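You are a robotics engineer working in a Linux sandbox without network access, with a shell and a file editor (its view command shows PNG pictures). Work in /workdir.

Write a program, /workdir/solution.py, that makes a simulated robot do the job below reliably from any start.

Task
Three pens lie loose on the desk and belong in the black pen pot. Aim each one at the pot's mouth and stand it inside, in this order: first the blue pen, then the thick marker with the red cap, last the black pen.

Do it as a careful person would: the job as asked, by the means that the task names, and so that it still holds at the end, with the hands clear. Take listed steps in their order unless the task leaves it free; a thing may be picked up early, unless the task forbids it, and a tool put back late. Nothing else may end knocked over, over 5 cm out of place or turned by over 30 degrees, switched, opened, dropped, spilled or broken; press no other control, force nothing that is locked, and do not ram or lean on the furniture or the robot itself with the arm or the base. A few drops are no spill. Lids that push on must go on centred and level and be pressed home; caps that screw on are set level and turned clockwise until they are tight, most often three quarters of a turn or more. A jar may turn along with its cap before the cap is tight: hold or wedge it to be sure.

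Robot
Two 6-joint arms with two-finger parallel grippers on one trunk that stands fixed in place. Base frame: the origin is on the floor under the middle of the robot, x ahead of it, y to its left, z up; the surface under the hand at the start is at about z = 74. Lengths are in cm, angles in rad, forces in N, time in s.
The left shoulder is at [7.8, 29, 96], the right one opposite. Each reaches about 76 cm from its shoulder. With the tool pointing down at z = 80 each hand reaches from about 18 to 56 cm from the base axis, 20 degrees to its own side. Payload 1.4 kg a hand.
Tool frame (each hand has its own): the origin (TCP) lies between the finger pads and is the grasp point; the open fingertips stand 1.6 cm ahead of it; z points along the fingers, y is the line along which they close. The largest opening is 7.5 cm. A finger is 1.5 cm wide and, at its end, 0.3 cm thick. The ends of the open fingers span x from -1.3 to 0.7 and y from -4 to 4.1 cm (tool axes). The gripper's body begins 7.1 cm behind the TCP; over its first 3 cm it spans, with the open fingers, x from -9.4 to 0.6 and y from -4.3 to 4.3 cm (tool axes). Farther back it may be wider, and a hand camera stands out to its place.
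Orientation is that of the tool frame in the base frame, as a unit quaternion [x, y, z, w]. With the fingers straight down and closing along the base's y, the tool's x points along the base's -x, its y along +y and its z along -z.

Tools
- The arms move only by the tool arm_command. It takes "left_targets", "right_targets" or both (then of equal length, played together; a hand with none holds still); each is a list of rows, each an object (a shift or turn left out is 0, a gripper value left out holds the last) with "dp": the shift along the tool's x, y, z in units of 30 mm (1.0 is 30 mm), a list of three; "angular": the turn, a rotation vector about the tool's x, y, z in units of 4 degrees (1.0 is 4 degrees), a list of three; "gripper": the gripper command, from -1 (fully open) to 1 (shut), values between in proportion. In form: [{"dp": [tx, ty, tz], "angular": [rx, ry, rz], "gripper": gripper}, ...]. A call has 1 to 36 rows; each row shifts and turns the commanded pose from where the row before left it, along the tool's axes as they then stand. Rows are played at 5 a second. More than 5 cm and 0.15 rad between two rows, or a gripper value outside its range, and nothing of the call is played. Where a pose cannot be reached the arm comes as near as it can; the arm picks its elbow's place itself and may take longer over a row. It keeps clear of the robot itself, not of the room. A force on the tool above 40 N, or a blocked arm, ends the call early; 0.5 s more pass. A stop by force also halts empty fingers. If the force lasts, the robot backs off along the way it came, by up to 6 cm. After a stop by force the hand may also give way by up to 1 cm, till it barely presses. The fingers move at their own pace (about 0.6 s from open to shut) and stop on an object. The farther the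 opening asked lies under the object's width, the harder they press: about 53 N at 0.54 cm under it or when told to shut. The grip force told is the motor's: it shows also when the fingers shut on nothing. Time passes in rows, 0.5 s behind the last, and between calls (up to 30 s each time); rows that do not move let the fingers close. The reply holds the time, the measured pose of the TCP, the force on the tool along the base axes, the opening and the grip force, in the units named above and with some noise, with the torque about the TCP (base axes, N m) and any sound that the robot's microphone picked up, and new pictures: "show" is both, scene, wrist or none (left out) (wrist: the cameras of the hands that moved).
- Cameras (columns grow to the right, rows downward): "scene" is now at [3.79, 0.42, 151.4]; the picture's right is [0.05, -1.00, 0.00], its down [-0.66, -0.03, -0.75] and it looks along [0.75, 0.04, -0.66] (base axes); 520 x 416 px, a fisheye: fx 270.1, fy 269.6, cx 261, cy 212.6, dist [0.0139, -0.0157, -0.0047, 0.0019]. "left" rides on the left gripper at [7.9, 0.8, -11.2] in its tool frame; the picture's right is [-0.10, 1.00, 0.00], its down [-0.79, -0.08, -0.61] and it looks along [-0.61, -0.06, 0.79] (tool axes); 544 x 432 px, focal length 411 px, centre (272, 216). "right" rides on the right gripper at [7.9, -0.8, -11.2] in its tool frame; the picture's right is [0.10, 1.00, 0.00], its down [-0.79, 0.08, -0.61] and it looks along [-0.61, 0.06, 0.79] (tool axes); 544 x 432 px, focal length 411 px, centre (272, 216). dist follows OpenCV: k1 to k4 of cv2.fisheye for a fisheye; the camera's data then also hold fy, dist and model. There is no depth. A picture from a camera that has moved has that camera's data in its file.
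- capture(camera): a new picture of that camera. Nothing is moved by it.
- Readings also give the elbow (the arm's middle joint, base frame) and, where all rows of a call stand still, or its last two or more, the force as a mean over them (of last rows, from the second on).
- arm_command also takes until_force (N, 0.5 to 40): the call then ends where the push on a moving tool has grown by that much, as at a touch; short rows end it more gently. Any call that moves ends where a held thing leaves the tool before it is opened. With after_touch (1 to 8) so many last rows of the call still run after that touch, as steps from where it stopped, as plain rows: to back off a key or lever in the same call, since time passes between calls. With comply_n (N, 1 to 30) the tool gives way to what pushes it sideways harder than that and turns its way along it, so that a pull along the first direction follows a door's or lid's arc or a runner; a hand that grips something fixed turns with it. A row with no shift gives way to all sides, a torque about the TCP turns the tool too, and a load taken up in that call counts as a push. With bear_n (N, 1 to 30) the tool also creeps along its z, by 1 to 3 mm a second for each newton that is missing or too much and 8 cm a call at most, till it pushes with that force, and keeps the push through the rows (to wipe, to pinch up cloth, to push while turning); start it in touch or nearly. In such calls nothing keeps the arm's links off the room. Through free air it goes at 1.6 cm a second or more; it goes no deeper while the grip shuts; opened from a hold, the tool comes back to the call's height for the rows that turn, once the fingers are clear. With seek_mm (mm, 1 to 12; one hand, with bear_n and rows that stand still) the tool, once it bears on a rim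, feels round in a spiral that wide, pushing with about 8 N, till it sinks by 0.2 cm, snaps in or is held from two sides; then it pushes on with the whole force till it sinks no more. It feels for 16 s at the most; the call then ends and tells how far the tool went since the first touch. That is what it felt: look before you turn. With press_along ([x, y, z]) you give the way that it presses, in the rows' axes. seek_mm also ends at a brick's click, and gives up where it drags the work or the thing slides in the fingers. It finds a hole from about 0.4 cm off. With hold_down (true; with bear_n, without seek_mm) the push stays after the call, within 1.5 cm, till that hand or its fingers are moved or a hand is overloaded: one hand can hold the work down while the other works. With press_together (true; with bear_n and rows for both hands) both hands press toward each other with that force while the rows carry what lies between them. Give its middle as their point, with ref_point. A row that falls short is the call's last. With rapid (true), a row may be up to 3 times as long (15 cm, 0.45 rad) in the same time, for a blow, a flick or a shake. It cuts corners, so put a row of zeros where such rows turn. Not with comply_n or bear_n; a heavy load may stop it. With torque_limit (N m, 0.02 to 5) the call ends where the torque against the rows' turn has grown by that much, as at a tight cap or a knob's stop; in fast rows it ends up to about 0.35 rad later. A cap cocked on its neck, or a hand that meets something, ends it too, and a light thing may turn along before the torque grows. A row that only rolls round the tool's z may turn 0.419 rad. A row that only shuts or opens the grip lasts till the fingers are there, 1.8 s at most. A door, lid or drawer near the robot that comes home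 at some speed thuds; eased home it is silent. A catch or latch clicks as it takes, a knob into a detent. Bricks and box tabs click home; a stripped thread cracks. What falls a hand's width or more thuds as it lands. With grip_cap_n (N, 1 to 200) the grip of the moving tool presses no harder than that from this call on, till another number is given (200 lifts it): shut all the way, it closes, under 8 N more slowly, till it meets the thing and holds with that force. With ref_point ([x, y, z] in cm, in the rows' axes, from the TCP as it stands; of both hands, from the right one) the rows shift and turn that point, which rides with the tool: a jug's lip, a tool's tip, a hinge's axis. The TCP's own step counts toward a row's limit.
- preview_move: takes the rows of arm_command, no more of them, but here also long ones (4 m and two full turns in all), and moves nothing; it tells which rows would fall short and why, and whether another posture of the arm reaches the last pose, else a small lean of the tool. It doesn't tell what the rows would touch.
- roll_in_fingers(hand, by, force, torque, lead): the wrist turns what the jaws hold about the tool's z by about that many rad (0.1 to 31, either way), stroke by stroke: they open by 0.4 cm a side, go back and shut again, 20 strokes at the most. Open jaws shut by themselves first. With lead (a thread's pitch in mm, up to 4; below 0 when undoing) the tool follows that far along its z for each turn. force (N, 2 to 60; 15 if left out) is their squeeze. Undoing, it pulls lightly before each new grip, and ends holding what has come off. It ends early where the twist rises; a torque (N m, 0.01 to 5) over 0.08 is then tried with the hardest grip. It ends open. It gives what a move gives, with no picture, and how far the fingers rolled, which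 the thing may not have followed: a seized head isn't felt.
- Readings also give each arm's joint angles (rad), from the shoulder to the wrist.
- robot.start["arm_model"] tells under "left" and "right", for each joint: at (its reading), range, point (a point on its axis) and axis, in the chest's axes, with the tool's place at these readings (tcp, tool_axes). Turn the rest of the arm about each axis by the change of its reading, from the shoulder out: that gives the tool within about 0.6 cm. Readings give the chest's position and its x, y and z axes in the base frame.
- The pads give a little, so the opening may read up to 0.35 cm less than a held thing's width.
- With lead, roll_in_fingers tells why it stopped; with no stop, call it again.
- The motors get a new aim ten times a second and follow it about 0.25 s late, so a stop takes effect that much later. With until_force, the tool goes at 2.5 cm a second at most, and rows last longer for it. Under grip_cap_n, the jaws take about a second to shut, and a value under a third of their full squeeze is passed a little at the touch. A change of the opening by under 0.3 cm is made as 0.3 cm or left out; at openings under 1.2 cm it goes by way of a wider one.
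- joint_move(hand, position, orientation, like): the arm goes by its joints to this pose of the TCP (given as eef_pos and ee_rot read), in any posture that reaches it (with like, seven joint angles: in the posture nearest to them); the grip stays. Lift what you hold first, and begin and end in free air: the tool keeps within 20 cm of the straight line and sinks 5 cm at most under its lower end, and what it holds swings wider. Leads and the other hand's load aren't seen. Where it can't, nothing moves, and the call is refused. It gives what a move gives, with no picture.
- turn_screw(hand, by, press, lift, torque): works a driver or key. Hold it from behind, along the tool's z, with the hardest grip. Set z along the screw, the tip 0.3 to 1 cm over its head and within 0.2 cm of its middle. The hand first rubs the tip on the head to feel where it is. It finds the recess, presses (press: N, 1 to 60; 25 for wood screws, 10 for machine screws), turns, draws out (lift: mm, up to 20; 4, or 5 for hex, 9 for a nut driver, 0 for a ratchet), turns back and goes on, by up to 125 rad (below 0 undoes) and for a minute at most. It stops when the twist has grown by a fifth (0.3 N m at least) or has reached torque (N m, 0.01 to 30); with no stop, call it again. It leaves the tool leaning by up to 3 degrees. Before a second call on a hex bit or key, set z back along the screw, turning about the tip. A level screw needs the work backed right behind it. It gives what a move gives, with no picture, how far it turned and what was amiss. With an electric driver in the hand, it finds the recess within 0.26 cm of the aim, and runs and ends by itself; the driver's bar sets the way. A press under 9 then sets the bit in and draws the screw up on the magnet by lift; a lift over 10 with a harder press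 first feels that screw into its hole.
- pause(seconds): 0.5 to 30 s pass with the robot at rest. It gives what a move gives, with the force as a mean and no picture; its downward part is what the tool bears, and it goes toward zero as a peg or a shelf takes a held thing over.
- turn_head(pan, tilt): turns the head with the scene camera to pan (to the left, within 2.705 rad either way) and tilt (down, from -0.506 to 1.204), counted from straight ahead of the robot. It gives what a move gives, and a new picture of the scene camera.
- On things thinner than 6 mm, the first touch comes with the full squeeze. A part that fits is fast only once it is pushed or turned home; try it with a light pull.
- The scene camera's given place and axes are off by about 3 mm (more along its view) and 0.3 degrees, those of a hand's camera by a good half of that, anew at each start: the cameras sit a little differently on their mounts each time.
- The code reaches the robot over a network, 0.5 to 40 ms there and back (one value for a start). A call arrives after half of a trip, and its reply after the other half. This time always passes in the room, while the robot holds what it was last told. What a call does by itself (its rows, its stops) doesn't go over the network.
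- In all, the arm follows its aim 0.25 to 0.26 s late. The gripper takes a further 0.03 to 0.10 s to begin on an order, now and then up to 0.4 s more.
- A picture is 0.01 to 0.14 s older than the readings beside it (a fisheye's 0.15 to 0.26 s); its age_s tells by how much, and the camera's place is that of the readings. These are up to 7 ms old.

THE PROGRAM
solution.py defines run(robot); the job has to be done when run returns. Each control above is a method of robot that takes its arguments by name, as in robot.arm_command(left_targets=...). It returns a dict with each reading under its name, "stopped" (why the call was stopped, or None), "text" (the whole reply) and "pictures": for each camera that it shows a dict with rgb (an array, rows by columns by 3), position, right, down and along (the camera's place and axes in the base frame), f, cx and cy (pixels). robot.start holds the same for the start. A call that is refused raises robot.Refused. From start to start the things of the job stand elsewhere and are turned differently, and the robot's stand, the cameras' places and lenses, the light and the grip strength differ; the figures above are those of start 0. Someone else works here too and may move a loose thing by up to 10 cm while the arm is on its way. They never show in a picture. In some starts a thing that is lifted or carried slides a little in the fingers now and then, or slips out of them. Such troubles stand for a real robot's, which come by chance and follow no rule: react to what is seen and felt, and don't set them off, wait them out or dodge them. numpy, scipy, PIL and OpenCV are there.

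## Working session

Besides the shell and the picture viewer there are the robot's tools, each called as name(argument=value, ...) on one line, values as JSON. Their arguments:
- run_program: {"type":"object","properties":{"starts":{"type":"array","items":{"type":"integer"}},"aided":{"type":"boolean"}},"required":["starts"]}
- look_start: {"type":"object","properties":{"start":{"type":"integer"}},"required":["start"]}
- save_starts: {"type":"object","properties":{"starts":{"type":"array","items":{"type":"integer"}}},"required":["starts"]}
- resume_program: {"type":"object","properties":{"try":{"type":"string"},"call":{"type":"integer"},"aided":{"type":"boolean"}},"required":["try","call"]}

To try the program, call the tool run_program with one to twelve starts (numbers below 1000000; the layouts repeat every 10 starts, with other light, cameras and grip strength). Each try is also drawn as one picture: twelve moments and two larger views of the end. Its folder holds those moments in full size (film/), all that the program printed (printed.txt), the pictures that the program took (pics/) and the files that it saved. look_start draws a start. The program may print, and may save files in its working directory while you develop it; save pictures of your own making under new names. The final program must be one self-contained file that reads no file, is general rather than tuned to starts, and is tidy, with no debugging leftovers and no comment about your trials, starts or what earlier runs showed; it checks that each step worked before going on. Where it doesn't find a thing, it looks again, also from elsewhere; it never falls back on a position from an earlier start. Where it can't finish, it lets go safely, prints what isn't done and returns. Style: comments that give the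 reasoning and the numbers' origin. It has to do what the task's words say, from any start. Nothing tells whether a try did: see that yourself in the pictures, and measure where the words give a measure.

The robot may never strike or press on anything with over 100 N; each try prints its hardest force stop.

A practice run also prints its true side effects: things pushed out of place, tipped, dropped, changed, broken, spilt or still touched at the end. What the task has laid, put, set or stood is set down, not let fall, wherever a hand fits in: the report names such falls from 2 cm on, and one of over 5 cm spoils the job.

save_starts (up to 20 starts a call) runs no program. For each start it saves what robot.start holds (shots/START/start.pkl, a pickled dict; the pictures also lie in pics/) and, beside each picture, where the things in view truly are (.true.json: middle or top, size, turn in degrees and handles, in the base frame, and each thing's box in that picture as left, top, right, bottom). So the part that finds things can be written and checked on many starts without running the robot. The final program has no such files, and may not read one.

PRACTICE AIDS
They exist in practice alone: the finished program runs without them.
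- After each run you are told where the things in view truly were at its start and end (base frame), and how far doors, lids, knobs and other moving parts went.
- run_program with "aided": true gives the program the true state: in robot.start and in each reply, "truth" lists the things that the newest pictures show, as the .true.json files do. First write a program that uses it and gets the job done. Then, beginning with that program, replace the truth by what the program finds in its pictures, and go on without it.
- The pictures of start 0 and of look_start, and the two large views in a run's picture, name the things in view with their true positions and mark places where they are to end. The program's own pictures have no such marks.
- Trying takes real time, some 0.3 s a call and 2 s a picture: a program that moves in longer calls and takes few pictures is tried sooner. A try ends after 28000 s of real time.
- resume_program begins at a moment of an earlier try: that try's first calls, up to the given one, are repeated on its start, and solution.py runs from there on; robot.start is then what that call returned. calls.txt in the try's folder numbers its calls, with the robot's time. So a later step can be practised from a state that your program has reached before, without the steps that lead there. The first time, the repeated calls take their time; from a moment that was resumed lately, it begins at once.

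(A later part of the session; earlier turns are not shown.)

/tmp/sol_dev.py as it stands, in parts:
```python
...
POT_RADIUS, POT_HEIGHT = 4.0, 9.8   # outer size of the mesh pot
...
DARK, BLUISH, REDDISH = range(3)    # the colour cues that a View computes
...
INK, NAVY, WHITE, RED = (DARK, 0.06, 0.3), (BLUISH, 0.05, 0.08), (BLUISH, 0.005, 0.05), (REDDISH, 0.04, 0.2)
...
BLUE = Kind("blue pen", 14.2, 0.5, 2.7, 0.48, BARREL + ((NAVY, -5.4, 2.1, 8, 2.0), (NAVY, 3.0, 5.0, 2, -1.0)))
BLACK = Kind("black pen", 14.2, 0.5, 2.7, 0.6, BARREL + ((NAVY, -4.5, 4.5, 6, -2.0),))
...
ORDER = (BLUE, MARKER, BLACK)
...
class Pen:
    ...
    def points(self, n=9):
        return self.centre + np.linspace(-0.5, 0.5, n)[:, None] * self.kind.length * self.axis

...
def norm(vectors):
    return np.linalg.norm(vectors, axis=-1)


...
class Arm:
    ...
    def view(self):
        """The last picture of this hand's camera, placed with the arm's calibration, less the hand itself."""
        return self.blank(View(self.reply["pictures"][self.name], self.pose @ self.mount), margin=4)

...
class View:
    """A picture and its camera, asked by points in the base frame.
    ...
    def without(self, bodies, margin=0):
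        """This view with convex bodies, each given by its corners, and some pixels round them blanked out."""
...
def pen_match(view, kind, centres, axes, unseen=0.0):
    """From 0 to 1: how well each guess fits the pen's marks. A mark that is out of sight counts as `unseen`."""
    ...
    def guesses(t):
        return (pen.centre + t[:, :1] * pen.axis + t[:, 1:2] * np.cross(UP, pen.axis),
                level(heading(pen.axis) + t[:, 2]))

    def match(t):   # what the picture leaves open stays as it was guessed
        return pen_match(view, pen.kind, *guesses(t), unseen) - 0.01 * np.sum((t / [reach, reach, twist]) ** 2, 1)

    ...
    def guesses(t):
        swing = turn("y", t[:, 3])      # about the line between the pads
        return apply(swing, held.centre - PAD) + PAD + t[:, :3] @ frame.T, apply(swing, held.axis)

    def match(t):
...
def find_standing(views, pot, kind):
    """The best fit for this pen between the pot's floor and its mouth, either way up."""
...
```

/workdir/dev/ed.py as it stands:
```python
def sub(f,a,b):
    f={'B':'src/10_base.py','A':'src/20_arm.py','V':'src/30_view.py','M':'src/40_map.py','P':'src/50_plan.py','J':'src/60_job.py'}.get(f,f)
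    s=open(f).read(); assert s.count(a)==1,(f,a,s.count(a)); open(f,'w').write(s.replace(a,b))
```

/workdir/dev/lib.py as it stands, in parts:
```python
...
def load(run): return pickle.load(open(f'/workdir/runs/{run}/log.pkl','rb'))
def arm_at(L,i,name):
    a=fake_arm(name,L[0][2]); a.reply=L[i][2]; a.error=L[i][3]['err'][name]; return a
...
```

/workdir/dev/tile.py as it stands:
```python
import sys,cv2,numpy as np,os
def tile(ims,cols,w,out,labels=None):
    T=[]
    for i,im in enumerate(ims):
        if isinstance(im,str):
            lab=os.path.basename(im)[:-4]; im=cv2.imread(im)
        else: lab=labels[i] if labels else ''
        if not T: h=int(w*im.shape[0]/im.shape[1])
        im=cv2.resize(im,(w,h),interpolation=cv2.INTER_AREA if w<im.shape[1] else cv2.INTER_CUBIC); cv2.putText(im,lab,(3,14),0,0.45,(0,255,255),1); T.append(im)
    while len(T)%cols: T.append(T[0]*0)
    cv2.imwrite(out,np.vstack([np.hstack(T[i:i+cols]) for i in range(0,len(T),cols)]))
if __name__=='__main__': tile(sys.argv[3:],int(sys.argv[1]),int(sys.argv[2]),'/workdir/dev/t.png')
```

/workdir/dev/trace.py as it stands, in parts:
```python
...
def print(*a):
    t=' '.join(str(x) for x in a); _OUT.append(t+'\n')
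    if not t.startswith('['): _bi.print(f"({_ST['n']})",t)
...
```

```bash
cd /workdir; cat src/60_job.py
```

```text
# ------------------------------------------------------------------- the job

HEAD_TILT = 0.98    # puts the middle of the desk in the middle of the head's picture
GRIP_FORCE = 30     # N; ample for 20 g, and it holds a pen against the light push on the pot's floor
EMPTY = 0.15        # fingers that are shut farther than this hold nothing
POT_FOUND = 0.36    # the pot matches by 0.45 to 0.65, other black things by under 0.3
HELD_FOUND = 0.2
STANDING_FOUND = 0.33

# How large the arm's errors are expected to be: the wrist joints account for the 2 to 6 degrees.
ERROR_SPREAD = np.r_[np.array([2, 1.5, 1.5, 5, 2, 3]) * DEG, 1.5, 1.5, 1.5]


class Job:
    def __init__(self, robot):
        self.robot = robot
        right, left = self.arms = [Arm(robot, "right"), Arm(robot, "left")]
        right.other, left.other = left, right
        self.room = Room()
        self.sightings = {arm: [] for arm in self.arms}

    # -- moving about

    def travel(self, arm, goal):
        if np.abs(goal - arm.joints).max() > 0.03:
            route = plan_route(self.room, arm, goal) if self.room.map else [arm.joints, goal]
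            arm.follow(route, pace=0.8 if arm.held else 1.0)

    def park(self, arm, *ahead):
        self.travel(arm, arm.parked(*ahead))
        if not arm.held and arm.opening < MAX_OPENING - 0.3:
            arm.set_opening(MAX_OPENING)

    @staticmethod
    def feel_way(arm, target, down, beyond):
        """Go step by step along a line to so far beyond the target, or until something is touched.

        Returns how far past the target the tool got. Friction drowns a light touch in the force reading.
        But the arm is soft, about 5 N for each cm that it is held back, so a touch shows as the tool
        staying behind its aim. Friction alone holds it back by up to 0.3 cm on the way and 0.9 cm as it
        sets off, so a touch before it has moved, or far from the target, has to be a firmer one.
        """
        behind, under_way = 0.0, False
        for _ in range(30):
            off = arm.pose[:3, 3] - target[:3, 3]
            past = off @ down
            if behind > (0.5 if under_way and past > -0.7 else 1.15) or past > beyond:
                break
            step = 0.7 if past < -1.7 and not behind else 0.35
            arm.play([shift(step * down - 0.5 * (off - past * down)) @ arm.aim])
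            missed = step - (arm.pose[:3, 3] - target[:3, 3] - off) @ down
            behind, under_way = (behind + min(missed, step), under_way) if missed > 0.4 * step else (0.0, True)
        return past

    # -- looking

    def note_pot(self, view):
        """Update the pot's place from the head's view. Returns whether it was found."""
        pot, score = find_pot(view)
        if score > POT_FOUND:
            self.room.move_pot(pot)
        return score > POT_FOUND

    def survey(self):
        """Find the pot and the loose pens with the head, with the hands elsewhere if need be."""
        room = self.room
        for ahead in (26.0, 21.0, 31.0):
            for arm in self.arms:
                self.park(arm, ahead)
            view = View(self.robot.capture(camera="scene")["pictures"]["scene"])
            if self.note_pot(view):
                break
        else:
            raise Setback("the pot is not to be seen standing on the desk")
        desk = DeskMap(view)
        pens = [find_pen(view, kind, desk, room.pot) for kind in ORDER]
        room.lying = {pen.kind: pen for pen in pens if pen.score > pen.kind.found}
        room.standing = {kind: pen for kind, pen in room.standing.items() if kind not in room.lying}
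        desk.apart_from(room.pot, room.lying.values())
        room.map = desk

    def sight(self, arm):
        """Look at the pot with the head and this hand, and fit the arm's errors so that they agree.

        Returns both views, or None if one of them does not show the pot.
        """
        view = arm.look("both")
        head = View(arm.reply["pictures"]["scene"])
        if not self.note_pot(head):
            return None
        sightings = self.sightings[arm]
        seen, score = sight_pot(view, self.room.pot, 2.5 if len(sightings) > 1 else 4.5)
        if score < POT_FOUND:
            return None
        ends = np.array([[0], [POT_HEIGHT]]) * UP
        sightings[:] = [old for old in sightings if np.abs(old[0] - arm.joints).max() > 0.1]    # one to a posture
        sightings.append((arm.joints, self.room.pot + ends, apply(seen, ends)))

        def misfit(error):
            rows = [error / ERROR_SPREAD]
            for q, points, local in sightings:
                expected = apply(inverse(arm.true_pose(q, error) @ arm.mount), points)
                # Directions are good to a pixel or two (0.003 rad), distances to about 0.8 cm.
                rows += [(unit(expected) - unit(local)).ravel() / 0.003, (norm(expected) - norm(local)) / 0.8]
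            return np.concatenate(rows)

        arm.error = least_squares(misfit, arm.error, loss="soft_l1", f_scale=2, x_scale=ERROR_SPREAD).x
        return head, arm.view()

    def calibrate(self, arm):
        """Three looks at the pot, with the wrist turned very differently, tell the joints' offsets apart."""
        for side in ((-20, 60, 33, 40), (30, 55, 33, -50), (45, 40, 38, 10), (20, 45, 40, 30), (60, 55, 40, -20)):
            if len(self.sightings[arm]) < 3:
                self.travel(arm, plan_view(arm, self.room.pot + 2 * UP, *side))
                self.sight(arm)
        if len(self.sightings[arm]) < 2:
            raise Setback(f"the {arm.name} hand does not see the pot")
        self.park(arm)

    def watch(self, arm):
        self.travel(arm, plan_watch(self.room, arm))
        views = self.sight(arm)
        if not views:
            raise Setback("the pot is not where it was")
        return views

    def look_into_pot(self):
        """Views of the pot from both hands and the head."""
        return [view for arm in self.arms for view in self.watch(arm)][1:]

    def seek_pen(self, kind):
        """Look with the hands for a pen that the head does not see: in the pot, then over the desk from the sides."""
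        room = self.room
        pen = find_standing(self.look_into_pot(), room.pot, kind)
        if pen.score > STANDING_FOUND:
            room.standing[kind] = pen
            return
        for arm in self.arms:
            self.park(arm.other)
            for ahead, aside in ((8, 0), (-14, 10), (4, 22)):
                self.travel(arm, plan_view(arm, room.pot + [ahead, -aside * arm.side, 0], 20, 55, 44, 0))
                pen = find_pen(arm.look(), kind, room.map, room.pot)
                if pen.score > kind.found:
                    room.lying[kind] = pen
                    room.map.apart_from(room.pot, room.lying.values())
                    break
            self.park(arm)
            if kind in room.lying:
                return
        raise Setback(f"the {kind.name} is not to be seen")

    # -- handling a pen

    def pick(self, grip, pen):
        arm, kind = grip.arm, pen.kind
        self.travel(arm, arm.solve(overhead(arm, grip.pose(pen), LOOK_HEIGHTS[0]))[0])
        # The hand's own camera guides the way down: from two heights, and again while the pen seems to shift.
        for step in range(4):
            found = refine_pen(arm.look(), pen, 2.5 if step == 0 else 1.2, (12 if step == 0 else 6) * DEG, unseen=0.45)
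            if found.score < 0.5:
                raise Setback(f"the {kind.name} is no longer where it was seen")
            moved, pen = norm(found.centre - pen.centre), found
            if step and moved < 0.6:
                break
            self.room.lying[kind] = pen
            planned, grip = grip, plan_grip(self.room, [arm], pen, grip.for_pot, [grip.flip])
            if grip.cost > planned.cost + 3:
                raise Setback(f"the {kind.name} lies too awkwardly for this grip")
            if step == 0:
                arm.set_opening(2 * (kind.radius + FINGER_GAP))
            arm.glide(overhead(arm, grip.pose(pen), LOOK_HEIGHTS[1]))
        arm.glide(overhead(arm, grip.pose(pen), 1.2))
        if abs(self.feel_way(arm, grip.pose(pen), -UP, 2.0)) > 1.8:
            raise Setback(f"the fingertips did not meet the desk beside the {kind.name}")
        arm.set_opening(0.0, grip_cap_n=GRIP_FORCE)
        if not -0.45 < arm.opening - 2 * kind.radius < 0.5:     # the pads give up to 0.35 cm; a clip adds up to 0.3
            raise Setback(f"the fingers did not close on the {kind.name}")
        # The fingers have centred the pen, and it is as high above their tips as it was planned.
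        slid = (arm.pose[:3, 3] - grip.pose(pen)[:3, 3]) @ pen.axis
        arm.held = pen.moved(inverse(shift(slid * pen.axis) @ grip.pose(pen)))
        del self.room.lying[kind]
        arm.glide(overhead(arm, arm.pose, 5.0))
        self.check_grip(arm)

    @staticmethod
    def check_grip(arm):
        if arm.opening < EMPTY:
            kind, arm.held = arm.held.kind, None
            raise Setback(f"the {kind.name} slipped out of the fingers")

    @staticmethod
    def let_go(arm, play):
        width = 2 * arm.held.kind.radius + play
        arm.held = None
        arm.set_opening(width)

    def lay_down(self, arm):
        pose = plan_lay_down(self.room, arm)
        self.travel(arm, arm.solve(overhead(arm, pose, 4.5))[0])
        self.check_grip(arm)
        arm.glide(overhead(arm, pose, 1.2))
        self.feel_way(arm, pose, -UP, 2.0)
        self.room.lying[arm.held.kind] = arm.held.moved(pose)
        self.let_go(arm, 2 * FINGER_GAP)
        arm.glide(overhead(arm, arm.pose, 6.0))

    def observe(self, arm, held, befores):
        """Where the head and the other hand see the pen in this one. The pot's place is checked, too."""
        room = self.room
        self.check_grip(arm)
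        view = arm.other.look("both")
        seen, score = sight_pot(view, room.pot, 2.5)
        if score < POT_FOUND:
            raise Setback("the pot is not where it was")
        rim = apply(view.pose @ seen, POT_HEIGHT * UP)
        room.move_pot(view.place + (rim - view.place) * (view.place[2] - RIM_Z) / (view.place[2] - rim[2])
                      - POT_HEIGHT * UP)
        views = [arm.blank(View(arm.other.reply["pictures"]["scene"])), arm.blank(view)]
        held = find_held(views, befores, arm.pose, held)
        if held.score < HELD_FOUND:
            raise Setback(f"the {held.kind.name} is not to be seen in the fingers")
        return held

    def lower_in(self, arm, held, befores, blocked):
        """One go at aiming the held pen at the pot's mouth and lowering it. Returns the pen as last seen, and
        whether it has come to stand."""
        room = self.room
        entry, pot = plan_entry(room, arm, held, blocked), room.pot
        if entry.cost > 15:
            raise Setback(f"the {held.kind.name} can't go into the pot as it is held")
        for height in AIM_HEIGHTS:
            target = entry.pose(held, height)
            if height > POT_DEPTH:
                arm.settle(target)
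            elif self.feel_way(arm, target, entry.down, -0.3) < -0.3:
                break
            held = self.observe(arm, held, befores)
            if entry.miss(foot_of(held, arm.pose) - (room.pot - pot)) > 1.3:
                return held, False
        else:
            # A pen that has slid down in the fingers, or rests on another's foot, stands up to 2 cm early.
            if self.feel_way(arm, entry.pose(held, 0.0), entry.down, 1.2) > -2.0:
                return held, True
        blocked.append(foot_of(held, arm.pose))
        return held, False

    def lift_out(self, arm):
        """Rise straight up, until a pen in the fingers would clear those in the pot."""
        height = FLOOR_Z + AIM_HEIGHTS[0] + 11.5 - arm.pose[2, 3]       # 11.5 cm of it hang below the fingers
        for share in (1.0, 0.85, 0.7, 0.5):
            target = shift(share * height * UP) @ arm.pose
            if height > 1 and arm.solve(target)[1] > -0.05:
                return arm.glide(target, step=1.5)

    def stand(self, arm, befores):
        room, held = self.room, arm.held
        entry = plan_entry(room, arm, held)
        if not np.isfinite(entry.cost):
            raise Setback(f"the {held.kind.name} can't go into the pot as it is held")
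        self.travel(arm, arm.solve(entry.pose(held, AIM_HEIGHTS[0]))[0])
        blocked = []
        for _ in range(4):
            held, stands = self.lower_in(arm, self.observe(arm, held, befores), befores, blocked)
            if stands:
                break
            self.lift_out(arm)
        else:
            raise Setback(f"the {held.kind.name} did not go into the pot")
        room.standing[held.kind] = held.moved(arm.pose)
        self.let_go(arm, 1.2)
        arm.glide(shift(3 * UP - 4 * level(heading(arm.pose[:3, 2]))) @ arm.pose)
        views = self.look_into_pot()
        for kind in room.standing:
            room.standing[kind] = find_standing(views, room.pot, kind)

    def advance(self, kind):
        """Stand this pen in the pot or, if it lies badly for that, lay it where it lies well."""
        room = self.room
        pen = room.lying[kind]
        able = arms_for_pot(room, self.arms[0], kind)
        if not able:
            raise Setback("the pot is out of reach")
        grip, any_grip = plan_grip(room, able, pen, True), plan_grip(room, self.arms, pen, False)
        if not np.isfinite(any_grip.cost):
            raise Setback(f"the {kind.name} is out of reach")
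        if grip.cost > any_grip.cost + 0.8:
            self.pick(any_grip, pen)
            self.lay_down(any_grip.arm)
        else:
            befores = self.watch(grip.arm.other)
            self.pick(grip, pen)
            self.stand(grip.arm, befores)

    def recover(self):
        """Free the hands after a setback: out of the pot or off the desk, and a pen still held is laid down."""
        for arm in self.arms:
            place = arm.pose[:3, 3]
            if place[2] < DESK_Z + 5:
                if not arm.held:
                    arm.set_opening(max(arm.opening + 0.5, 3.0))
                arm.follow([arm.joints, raised(arm, arm.joints, 5.0)], pace=0.4)
            elif self.room.pot is not None and norm(place[:2] - self.room.pot[:2]) < 12 and arm.pose[2, 2] > -0.8:
                self.lift_out(arm)
        for arm in self.arms:
            if arm.held:
                self.check_grip(arm)
                self.park(arm.other)
                self.note_pot(View(self.robot.capture(camera="scene")["pictures"]["scene"]))
                self.lay_down(arm)

    def run(self):
        self.robot.turn_head(pan=0.0, tilt=HEAD_TILT)
        room, setbacks = self.room, 0
        for _ in range(24):     # a pen takes two rounds at most if nothing goes wrong
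            try:
                self.recover()
                self.survey()
                left = [kind for kind in ORDER if kind not in room.standing]
                if not left:
                    print("All three pens stand in the pot.")
                    return
                if setbacks >= 10:
                    break
                for arm in self.arms:
                    self.calibrate(arm)
                if left[0] not in room.lying:
                    self.seek_pen(left[0])
                if left[0] in room.lying:
                    self.advance(left[0])
            except Setback as setback:
                setbacks += 1
                print(f"Looking again: {setback}.")
                if setbacks > 11:
                    break
        print("Not done:", ", ".join(kind.name for kind in ORDER if kind not in room.standing) or "the final check")


def run(robot):
    Job(robot).run()
```

```bash
cd /workdir; cat dev/e22.py; cat dev/trace.py; cat dev/lib.py; cat dev/build.sh; python3 dev/e22.py 008 32:191 34:189 35:196 38:134
```

```text
# overlays of find_standing after each insertion:  e22.py RUNPREFIX [start:call ...]
from lib import *
import re
from multiprocessing import Pool
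def one(run):
    L=load(run); seen=set(); out=[]
    for line in open(f'runs/{run}/trace.txt'):
        m=re.match(r'\[(\d+) t\d+\] find_standing',line)
        if not m or m[1] in seen: continue
        seen.add(m[1]); n=int(m[1])
        if sys.argv[2:] and f'{run[9:]}:{n}' not in sys.argv[2:]: continue
        j=next(j for j in range(n+1,len(L)) if L[j][3]); pot=L[j][3]['pot']
        views=[View(L[n][2]['pictures']['scene'])]
        for name in('right','left'):
            i=next(i for i in range(n,0,-1) if name in (L[i][2].get('pictures') or {}))
            a=arm_at(L,i,name); a.error=L[j][3]['err'][name]; views.append(a.view())
        t0=time.time(); pens=[find_standing(views,pot,ORDER[p[0]]) for p in L[j][3]['standing']]; dt=time.time()-t0
        T=L[n][2].get('truth'); txt=f'{run[9:]}:{n} '; errs=[]
        for p in pens:
            e=0
            if T:
                tp=[t for t in T if t['name']=='pen pot'][0]; off=np.r_[(tp['centre']-pot)[:2],0]
                C=[t for t in T if t['name']==('marker pen' if p.kind is MARKER else 'pen')]
                if p.kind is not MARKER and len(C)==2: C=[C[p.kind is BLACK]]
                e=min(norm((t['centre']-off-p.centre)[:2]) for t in C) if C else 0
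            errs.append((p.kind.name[:5],len(pens),e,p.score))
            txt+=f"{p.kind.name[:5]} s{p.score:.2f} e{e:.1f}{'!' if e>0.6 else ' '} "
        ims=[]
        for v in views:
            c=v.project(pot+7*UP); h=int(10/v.pixel_size(pot)[0]); k=300/(2*h)
            x0,y0=int(c[0])-h,int(c[1])-h
            im=cv2.warpAffine(np.ascontiguousarray(v.picture['rgb'][...,::-1]),np.array([[k,0,-x0*k],[0,k,-y0*k]]),(300,300),flags=cv2.INTER_CUBIC)
            im=(255*(im/255)**0.7).astype(np.uint8)
            for p in pens:
                for uv in (v.project(p.points(5))-[x0,y0])*k: cv2.circle(im,tuple(int(round(u)) for u in uv),2,{'blue ':(255,255,0),'marke':(0,255,255),'black':(0,255,0)}[p.kind.name[:5]],-1)
            ims.append((im,f'{run[9:]} {n}'))
        out.append((txt+f'{dt:.1f}s',ims,errs))
    return out
if __name__=='__main__':
    R=sum(Pool(2).map(one,[r[5:] for r in sorted(glob.glob(f'runs/{sys.argv[1]}_*'))]),[])
    for r in R: print(r[0])
    E=sum([r[2] for r in R],[])
    for k in('blue ','marke','black'):
        for n in(1,2,3):
            X=np.array([e[2:] for e in E if e[:2]==(k,n)])
            if len(X): print(k,n,len(X),'bad',(X[:,0]>0.6).sum(),'median err %.2f'%np.median(X[:,0]),'scores',np.percentile(X[:,1],[0,50]))
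    if sys.argv[2:]:
        I=sum([r[1] for r in R],[]); tile([i[0] for i in I],6,300,'/workdir/dev/t.png',[i[1] for i in I])


# ---- development tracing
import pickle as _pk, traceback as _tb
np.set_printoptions(precision=2,suppress=True,linewidth=220)
_LOG=[]; _ST={'t':0,'truth':None,'n':0}
import builtins as _bi
_OUT=[]
def print(*a):
    t=' '.join(str(x) for x in a); _OUT.append(t+'\n')
    if not t.startswith('['): _bi.print(f"({_ST['n']})",t)
def _fmt(x):
    if isinstance(x,Pen): return f'<{x.kind.name[:5]} {x.centre} {x.axis} s{x.score:.2f}>'
    if isinstance(x,Grip): return f'<grip {x.arm.name} flip{x.flip:.0f} al{x.along:.1f} t{x.tilt/DEG:.0f} l{x.lean/DEG:.0f} c{x.cost:.2f}>'
    if isinstance(x,Entry): return f'<entry {x.foot} b{x.bearing/DEG:.0f} l{x.lean/DEG:.0f} c{x.cost:.2f}>'
    if isinstance(x,Arm): return f'{x.name}@{x.pose[:3,3]} w{x.opening}'
    if isinstance(x,(tuple,list)): return ' '.join(_fmt(y) for y in x)
    if isinstance(x,np.ndarray): return str(x[:3,3] if x.shape==(4,4) else x.ravel())
    if isinstance(x,(float,np.floating)): return '%.2f'%x
    if isinstance(x,(bool,np.bool_)): return str(x)
    return ''
def _wrap(owner,name,extra=None):
    f=owner[name] if isinstance(owner,dict) else getattr(owner,name)
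    def g(*a,**k):
        r=f(*a,**k); print(f"[{_ST['n']} t{_ST['t']:.0f}] {name}",_fmt([x for x in a if isinstance(x,Arm)]),'->',_fmt(r),extra(a,r) if extra else ''); return r
    owner.__setitem__(name,g) if isinstance(owner,dict) else setattr(owner,name,g)
def _true(p):
    T=[t for t in (_ST['truth'] or []) if t['name']==('marker pen' if p.kind is MARKER else 'pen')]
    if not T: return ''
    t=min(T,key=lambda t:norm(t['centre']-p.centre)); return f"| est {p.centre} tilt {np.degrees(np.arcsin(abs(p.axis[2]))):.0f} true-est {t['centre']-p.centre} yaw {t.get('yaw')} tilt {t.get('tilt')} z {t.get('foot_top_z')}"
_G=globals()
for _n in('find_pot','find_pen','plan_grip','plan_entry','plan_lay_down','sight_pot'): _wrap(_G,_n)
_wrap(_G,'find_standing',lambda a,r:_true(r)); _wrap(_G,'find_held',lambda a,r:'was '+_fmt(a[3])+_true(r.moved(a[2]))+f" pot {_ST['job'].room.pot[:2]}")
_wrap(Job,'sight',lambda a,r:np.r_[a[1].error[:6]/DEG,a[1].error[6:]] if r else 'UNSEEN'); _wrap(Job,'pick',lambda a,r:_fmt([a[1].arm,a[1].arm.held]))
_wrap(Job,'feel_way'); Job.feel_way=staticmethod(Job.feel_way); _wrap(Job,'lower_in')
_rp=refine_pen
def refine_pen(view,pen,*a,**k):
    r=_rp(view,pen,*a,**k)
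    if 'unseen' in k: print(f"[{_ST['n']}] refine",_fmt(r),'moved',r.centre-pen.centre,'%.1f deg'%np.degrees(np.cross(pen.axis,r.axis)[2]))
    return r
class _Rec:
    def __init__(s,r): s._r=r; s.start=r.start; s.Refused=r.Refused
    def __getattr__(s,n):
        def f(**k):
            r=getattr(s._r,n)(**k); _ST['n']+=1; _ST['t']=r.get('t',_ST['t']); _ST['truth']=r.get('truth')
            J=_ST.get('job'); st=None
            if J and r.get('pictures'):
                pk=lambda p:p and (ORDER.index(p.kind),p.centre,p.axis)
                st=dict(err={a.name:a.error for a in J.arms},held={a.name:pk(a.held) for a in J.arms},pot=J.room.pot,standing=[pk(p) for p in J.room.standing.values()],lying=[pk(p) for p in J.room.lying.values()])
            _LOG.append((n,k,r,st))
            odd=[l for l in r['text'].split('\n') if not l.startswith(('left_','right_','t:','chest','head pan','left joints','right joints','taken'))]
            if odd: print(f"[{_ST['n']} t{_ST['t']:.0f}] TEXT",odd)
            return r
        return f
def run(robot):
    _LOG.append(('start',{},robot.start,None))
    try:
        _ST['job']=Job(_Rec(robot)); _ST['job'].run()
    except Exception: print('CRASH',_tb.format_exc())
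    finally:
        _pk.dump(_LOG,open('log.pkl','wb')); open('trace.txt','w').write(''.join(_OUT))
import pickle,types,glob,sys,time,json
sys.path.insert(0,'/workdir/dev')
from tile import tile
import importlib.util
open('/tmp/sol_dev.py','w').write(''.join(open(f).read() for f in sorted(glob.glob('/workdir/src/*.py'))))
sys.path.insert(0,'/tmp')
from sol_dev import *
import sol_dev as S
np.set_printoptions(precision=2,suppress=True,linewidth=190)
def fake_arm(name,reply):
    return Arm(types.SimpleNamespace(start=reply),name)
def load(run): return pickle.load(open(f'/workdir/runs/{run}/log.pkl','rb'))
def arm_at(L,i,name):
    a=fake_arm(name,L[0][2]); a.reply=L[i][2]; a.error=L[i][3]['err'][name]; return a
def unpk(p): return p and Pen(ORDER[p[0]],p[1],p[2])
cd /workdir; if [ "$1" = final ]; then cat src/*.py > solution.py; else cat src/*.py dev/trace.py > solution.py; fi; python3 -c "import solution"
32:191 blue  s0.48 e0.6  marke s0.46 e1.9! 0.8s
34:189 blue  s0.45 e0.3  marke s0.49 e1.9! 0.7s
35:196 blue  s0.51 e0.7! marke s0.47 e1.6! 0.7s
38:134 blue  s0.39 e0.1  marke s0.56 e1.3! 0.7s
blue  2 4 bad 1 median err 0.41 scores [0.39 0.46]
marke 2 4 bad 4 median err 1.71 scores [0.46 0.48]
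```

View /workdir/dev/t.png

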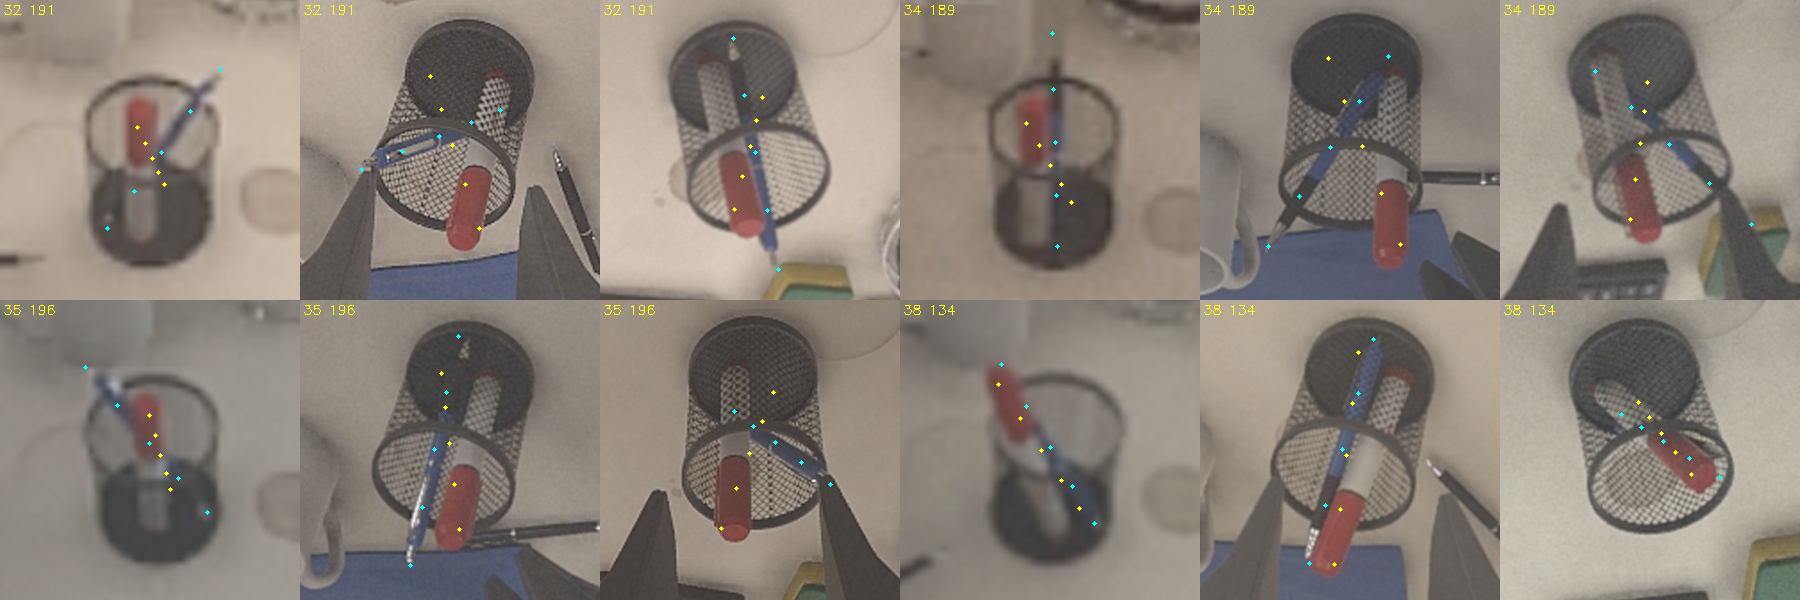

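```bash
cd /workdir; python3 - <<'E'
import sys; sys.path.insert(0,'dev')
from ed import sub
sub('B','DARK, BLUISH, REDDISH = range(3)    # the colour cues that a View computes','DARK, BLUISH, REDDISH, LIGHT = range(4)     # the colour cues of a View; the last is the first one reversed')
sub('B','''(REDDISH, 0.04, 0.2)
''','''(REDDISH, 0.04, 0.2)
PALE = (LIGHT, 0.06, 0.3)   # white in front of black
''')
sub('V','''        step = cues[:2].mean(0) - cues[2:]
''','''        step = cues[:2].mean(0) - cues[2:]
        if cue == LIGHT:
            cue, step = DARK, -step
''')
sub('V','''    inner = POT_RADIUS - kind.radius

''','''    inner = POT_RADIUS - kind.radius
    # Behind the mesh white loses its tint, but it stands out from the pot's floor.
    potted = replace(kind, marks=tuple((PALE if paint is WHITE else paint, *rest) for paint, *rest in kind.marks))

''')
sub('V','pen_match(view, kind, *guesses(t[inside], way_up))','pen_match(view, potted, *guesses(t[inside], way_up))')
E
ls runs | cut -c1-3 | uniq -c; python3 dev/e22.py 008
```

```text
      1 002
      1 003
     10 004
      1 005
     10 006
     12 007
     10 008
30:79 blue  s0.62 e0.3  0.5s
30:184 blue  s0.28 e0.8! marke s0.65 e0.2  0.7s
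30:279 blue  s0.21 e1.8! marke s0.61 e0.2  black s0.34 e0.6  1.3s
31:110 blue  s0.43 e0.3  0.5s
31:198 blue  s0.45 e0.2  marke s0.45 e0.3  0.8s
31:279 blue  s0.43 e0.2  marke s0.41 e0.4  black s0.20 e1.6! 1.2s
32:112 blue  s0.58 e0.5  0.5s
32:191 blue  s0.48 e0.6  marke s0.58 e0.2  0.7s
32:247 blue  s0.47 e0.6! marke s0.56 e0.1  black s0.28 e3.2! 1.1s
33:72 blue  s0.55 e0.1  0.5s
33:211 blue  s0.35 e0.1  marke s0.51 e0.3  black s0.35 e0.5  1.1s
34:76 blue  s0.58 e0.3  0.5s
34:189 blue  s0.45 e0.3  marke s0.51 e0.3  0.7s
34:269 blue  s0.35 e0.3  marke s0.52 e0.3  black s0.23 e1.3! 1.1s
35:98 blue  s0.62 e0.2  0.5s
35:196 blue  s0.51 e0.7! marke s0.56 e0.3  0.7s
35:276 blue  s0.48 e0.5  marke s0.52 e0.0  black s0.29 e3.1! 1.1s
36:74 blue  s0.52 e0.3  0.5s
36:156 blue  s0.43 e0.5  marke s0.52 e0.2  0.8s
36:235 blue  s0.40 e0.4  marke s0.49 e0.2  black s0.26 e2.8! 1.1s
37:106 blue  s0.56 e0.3  0.5s
37:185 blue  s0.39 e0.0  marke s0.38 e0.4  0.7s
38:76 blue  s0.51 e0.1  0.5s
38:134 blue  s0.39 e0.1  marke s0.67 e0.1  0.7s
38:220 blue  s0.32 e3.3! marke s0.58 e0.2  black s0.40 e0.1  1.1s
39:99 blue  s0.48 e0.1  0.5s
39:181 blue  s0.32 e0.8! marke s0.54 e0.3  0.7s
39:240 blue  s0.24 e0.5  marke s0.52 e0.0  black s0.30 e0.3  1.0s
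blue  1 10 bad 0 median err 0.27 scores [0.43 0.55]
blue  2 9 bad 3 median err 0.53 scores [0.28 0.43]
blue  3 9 bad 3 median err 0.46 scores [0.21 0.35]
marke 2 9 bad 0 median err 0.26 scores [0.38 0.54]
marke 3 9 bad 0 median err 0.18 scores [0.41 0.52]
black 3 9 bad 5 median err 1.34 scores [0.2  0.29]
```

```bash
cd /workdir; python3 dev/e22.py 008 30:279 31:279 32:247 34:269 35:276 36:235 38:220 30:184
```

```text
30:184 blue  s0.28 e0.8! marke s0.65 e0.2  0.7s
30:279 blue  s0.21 e1.8! marke s0.61 e0.2  black s0.34 e0.6  1.1s
31:279 blue  s0.43 e0.2  marke s0.41 e0.4  black s0.20 e1.6! 1.1s
32:247 blue  s0.47 e0.6! marke s0.56 e0.1  black s0.28 e3.2! 1.1s
34:269 blue  s0.35 e0.3  marke s0.52 e0.3  black s0.23 e1.3! 1.1s
35:276 blue  s0.48 e0.5  marke s0.52 e0.0  black s0.29 e3.1! 1.0s
36:235 blue  s0.40 e0.4  marke s0.49 e0.2  black s0.26 e2.8! 1.0s
38:220 blue  s0.32 e3.3! marke s0.58 e0.2  black s0.40 e0.1  1.2s
blue  2 1 bad 1 median err 0.81 scores [0.28 0.28]
blue  3 7 bad 3 median err 0.49 scores [0.21 0.4 ]
marke 2 1 bad 0 median err 0.24 scores [0.65 0.65]
marke 3 7 bad 0 median err 0.18 scores [0.41 0.52]
black 3 7 bad 5 median err 1.64 scores [0.2  0.28]
```

View /workdir/dev/t.png

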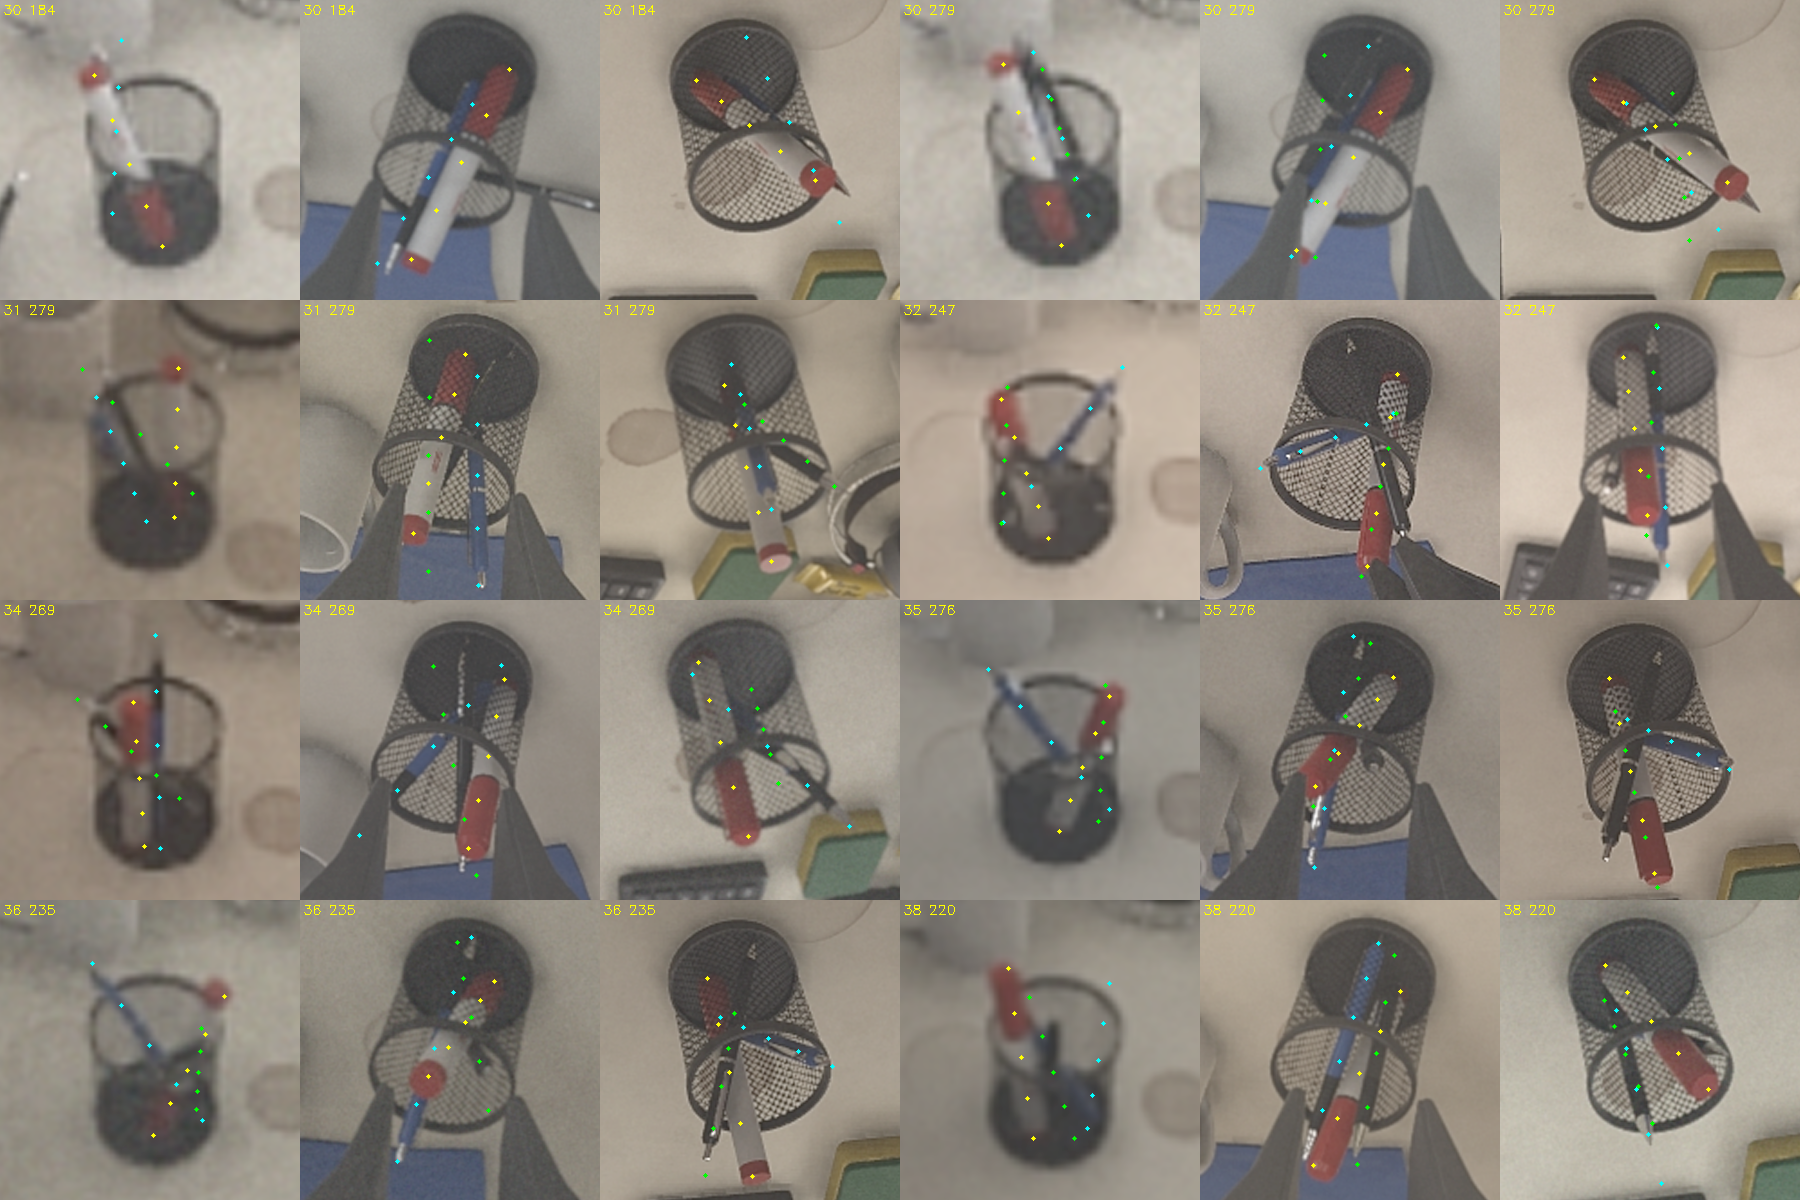

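```bash
cd /workdir; cat > dev/e24.py <<'E'
# scores of pens that are NOT in the pot
from lib import *
import re
from multiprocessing import Pool
def one(run):
    L=load(run); seen=set(); out=[]
    for line in open(f'runs/{run}/trace.txt'):
        m=re.match(r'\[(\d+) t\d+\] find_standing',line)
        if not m or m[1] in seen: continue
        seen.add(m[1]); n=int(m[1])
        j=next(j for j in range(n+1,len(L)) if L[j][3]); pot=L[j][3]['pot']
        views=[View(L[n][2]['pictures']['scene'])]
        for name in('right','left'):
            i=next(i for i in range(n,0,-1) if name in (L[i][2].get('pictures') or {}))
            a=arm_at(L,i,name); a.error=L[j][3]['err'][name]; views.append(a.view())
        k=len(L[j][3]['standing'])
        for kind in ORDER[k:]: out.append((kind.name[:5],k,find_standing(views,pot,kind).score))
    return out
if __name__=='__main__':
    R=sum(Pool(2).map(one,[r[5:] for r in sorted(glob.glob(f'runs/{sys.argv[1]}_*'))]),[])
    for key in sorted({r[:2] for r in R}): print(key,np.sort([r[2] for r in R if r[:2]==key]))
E
python3 dev/e24.py 008; grep -h "sight_pot\|find_pot" runs/008_*/trace.txt | awk '{print $3, $NF}' | sort -k1,1 -k2,2n | awk '{a[$1]=a[$1]" "$2} END{for(k in a) print k, substr(a[k],1,400)}'
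```

```text
('black', 1) [0.12 0.12 0.13 0.15 0.21 0.26 0.27 0.29 0.35 0.37]
('black', 2) [0.19 0.21 0.23 0.24 0.26 0.27 0.3  0.31 0.37]
('marke', 1) [0.07 0.08 0.09 0.1  0.11 0.12 0.12 0.12 0.14 0.15]
sight_pot  0.37 0.38 0.39 0.39 0.40 0.40 0.41 0.42 0.43 0.44 0.44 0.45 0.45 0.45 0.45 0.45 0.45 0.46 0.46 0.46 0.47 0.47 0.47 0.47 0.47 0.47 0.47 0.47 0.47 0.47 0.47 0.48 0.48 0.48 0.48 0.48 0.48 0.48 0.49 0.49 0.49 0.49 0.49 0.49 0.49 0.49 0.49 0.49 0.49 0.49 0.50 0.50 0.50 0.50 0.50 0.50 0.50 0.50 0.50 0.50 0.50 0.50 0.50 0.51 0.51 0.51 0.51 0.51 0.51 0.51 0.51 0.51 0.51 0.51 0.51 0.51 0.51 0.52 0.52 0.52
find_pot  0.27 0.27 0.28 0.29 0.29 0.29 0.30 0.30 0.30 0.30 0.30 0.30 0.31 0.31 0.32 0.32 0.32 0.32 0.33 0.33 0.33 0.33 0.38 0.38 0.38 0.39 0.39 0.40 0.41 0.41 0.41 0.42 0.43 0.43 0.43 0.43 0.43 0.43 0.43 0.43 0.43 0.44 0.44 0.44 0.44 0.44 0.44 0.44 0.44 0.44 0.44 0.44 0.44 0.44 0.45 0.45 0.45 0.45 0.45 0.45 0.45 0.45 0.45 0.45 0.45 0.45 0.45 0.46 0.46 0.46 0.46 0.46 0.46 0.46 0.47 0.47 0.47 0.47 0.47 0.47
```

```bash
cd /workdir; cat > dev/e25.py <<'E'
from lib import *
import re
from multiprocessing import Pool
CUBE=np.array(list(itertools.product((-1,1),repeat=3)))
def one(run):
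    L=load(run); seen=set(); out=[]
    for line in open(f'runs/{run}/trace.txt'):
        m=re.match(r'\[(\d+) t\d+\] find_standing',line)
        if not m or m[1] in seen: continue
        seen.add(m[1]); n=int(m[1])
        j=next(j for j in range(n+1,len(L)) if L[j][3]); pot=L[j][3]['pot']
        views=[View(L[n][2]['pictures']['scene'])]
        for name in('right','left'):
            i=next(i for i in range(n,0,-1) if name in (L[i][2].get('pictures') or {}))
            a=arm_at(L,i,name); a.error=L[j][3]['err'][name]; views.append(a.view())
        k=len(L[j][3]['standing'])
        p=find_standing(views,pot,BLUE)
        hull=(p.points(2)[:,None]+0.6*CUBE).reshape(-1,3)
        v2=[v.without([hull]) for v in views]
        b=find_standing(v2,pot,BLACK)
        T=L[n][2].get('truth'); e=0
        if k==3:
            tp=[t for t in T if t['name']=='pen pot'][0]; off=np.r_[(tp['centre']-pot)[:2],0]
            C=[t for t in T if t['name']=='pen'][-1]; e=norm((C['centre']-off-b.centre)[:2])
        out.append((k,b.score,e))
    return out
if __name__=='__main__':
    R=sum(Pool(2).map(one,[r[5:] for r in sorted(glob.glob(f'runs/{sys.argv[1]}_*'))]),[])
    for key in (1,2,3): print(key,np.array(sorted([r[1:] for r in R if r[0]==key])).T)
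E
python3 dev/e25.py 008; grep -h "left the tool\|slipped" runs/00[678]_*/trace.txt | grep -v TEXT | head -30
```

```text
1 [[0.18 0.21 0.25 0.26 0.27 0.27 0.28 0.29 0.33 0.35]
 [0.   0.   0.   0.   0.   0.   0.   0.   0.   0.  ]]
2 [[0.22 0.22 0.26 0.26 0.28 0.28 0.31 0.31 0.34]
 [0.   0.   0.   0.   0.   0.   0.   0.   0.  ]]
3 [[0.23 0.31 0.33 0.34 0.35 0.35 0.37 0.41 0.45]
 [1.13 2.1  0.93 0.48 3.8  2.98 2.97 2.81 1.79]]
Looking again: the right arm stopped (stopped in row 5 (right hand): the held thing left the tool; the commanded pose is now the measured one).
Looking again: the marker with the red cap slipped out of the fingers.
Looking again: the left arm stopped (stopped in row 7 (left hand): the held thing left the tool; the commanded pose is now the measured one).
Looking again: the marker with the red cap slipped out of the fingers.
Looking again: the left arm stopped (stopped in row 6 (left hand): the held thing left the tool; the commanded pose is now the measured one).
Looking again: the black pen slipped out of the fingers.
Looking again: the right arm stopped (stopped in row 8 (right hand): the held thing left the tool; the commanded pose is now the measured one).
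Looking again: the blue pen slipped out of the fingers.
Looking again: the right arm stopped (stopped in row 7 (right hand): the held thing left the tool; the commanded pose is now the measured one).
Looking again: the blue pen slipped out of the fingers.
Looking again: the right arm stopped (stopped in row 7 (right hand): the held thing left the tool; the commanded pose is now the measured one).
Looking again: the blue pen slipped out of the fingers.
```

```bash
cd /workdir; python3 - <<'E'
import sys; sys.path.insert(0,'dev')
from lib import *
for r in sorted(glob.glob('runs/00[45678]_*')):
    try: L=load(r[5:])
    except Exception as e: continue
    for i,l in enumerate(L):
        s=l[2].get('stopped')
        if s and 'left the tool' in s:
            h='right' if 'right hand' in s else 'left'
            j=max(j for j in range(i) if 'grip_cap_n' in L[j][1])
            print(r,i,s[:20],np.array(l[2][h+'_eef_pos']),'from',np.array(L[j][2][h+'_eef_pos']),'dt %.1f'%(l[2]['t']-L[j][2]['t']),'calls',i-j)
E
```

```text
runs/007_start12 169 stopped in row 5 (ri [ 55.95   1.8  100.86] from [38.52  6.51 76.66] dt 36.1 calls 24
runs/007_start12 187 stopped in row 7 (le [42.83 13.79 78.59] from [43.55 13.42 75.51] dt 2.1 calls 1
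runs/008_start30 201 stopped in row 6 (le [46.05 18.89 78.47] from [47.13 18.03 75.71] dt 2.3 calls 1
runs/008_start35 40 stopped in row 8 (ri [40.42 -6.86 92.38] from [42.02 -6.68 75.22] dt 4.6 calls 2
runs/008_start37 38 stopped in row 7 (ri [ 44.26 -14.63  78.63] from [ 45.09 -14.34  75.33] dt 2.2 calls 1
runs/008_start39 38 stopped in row 7 (ri [44.27 -7.07 79.45] from [44.96 -6.39 76.19] dt 2.4 calls 1
```

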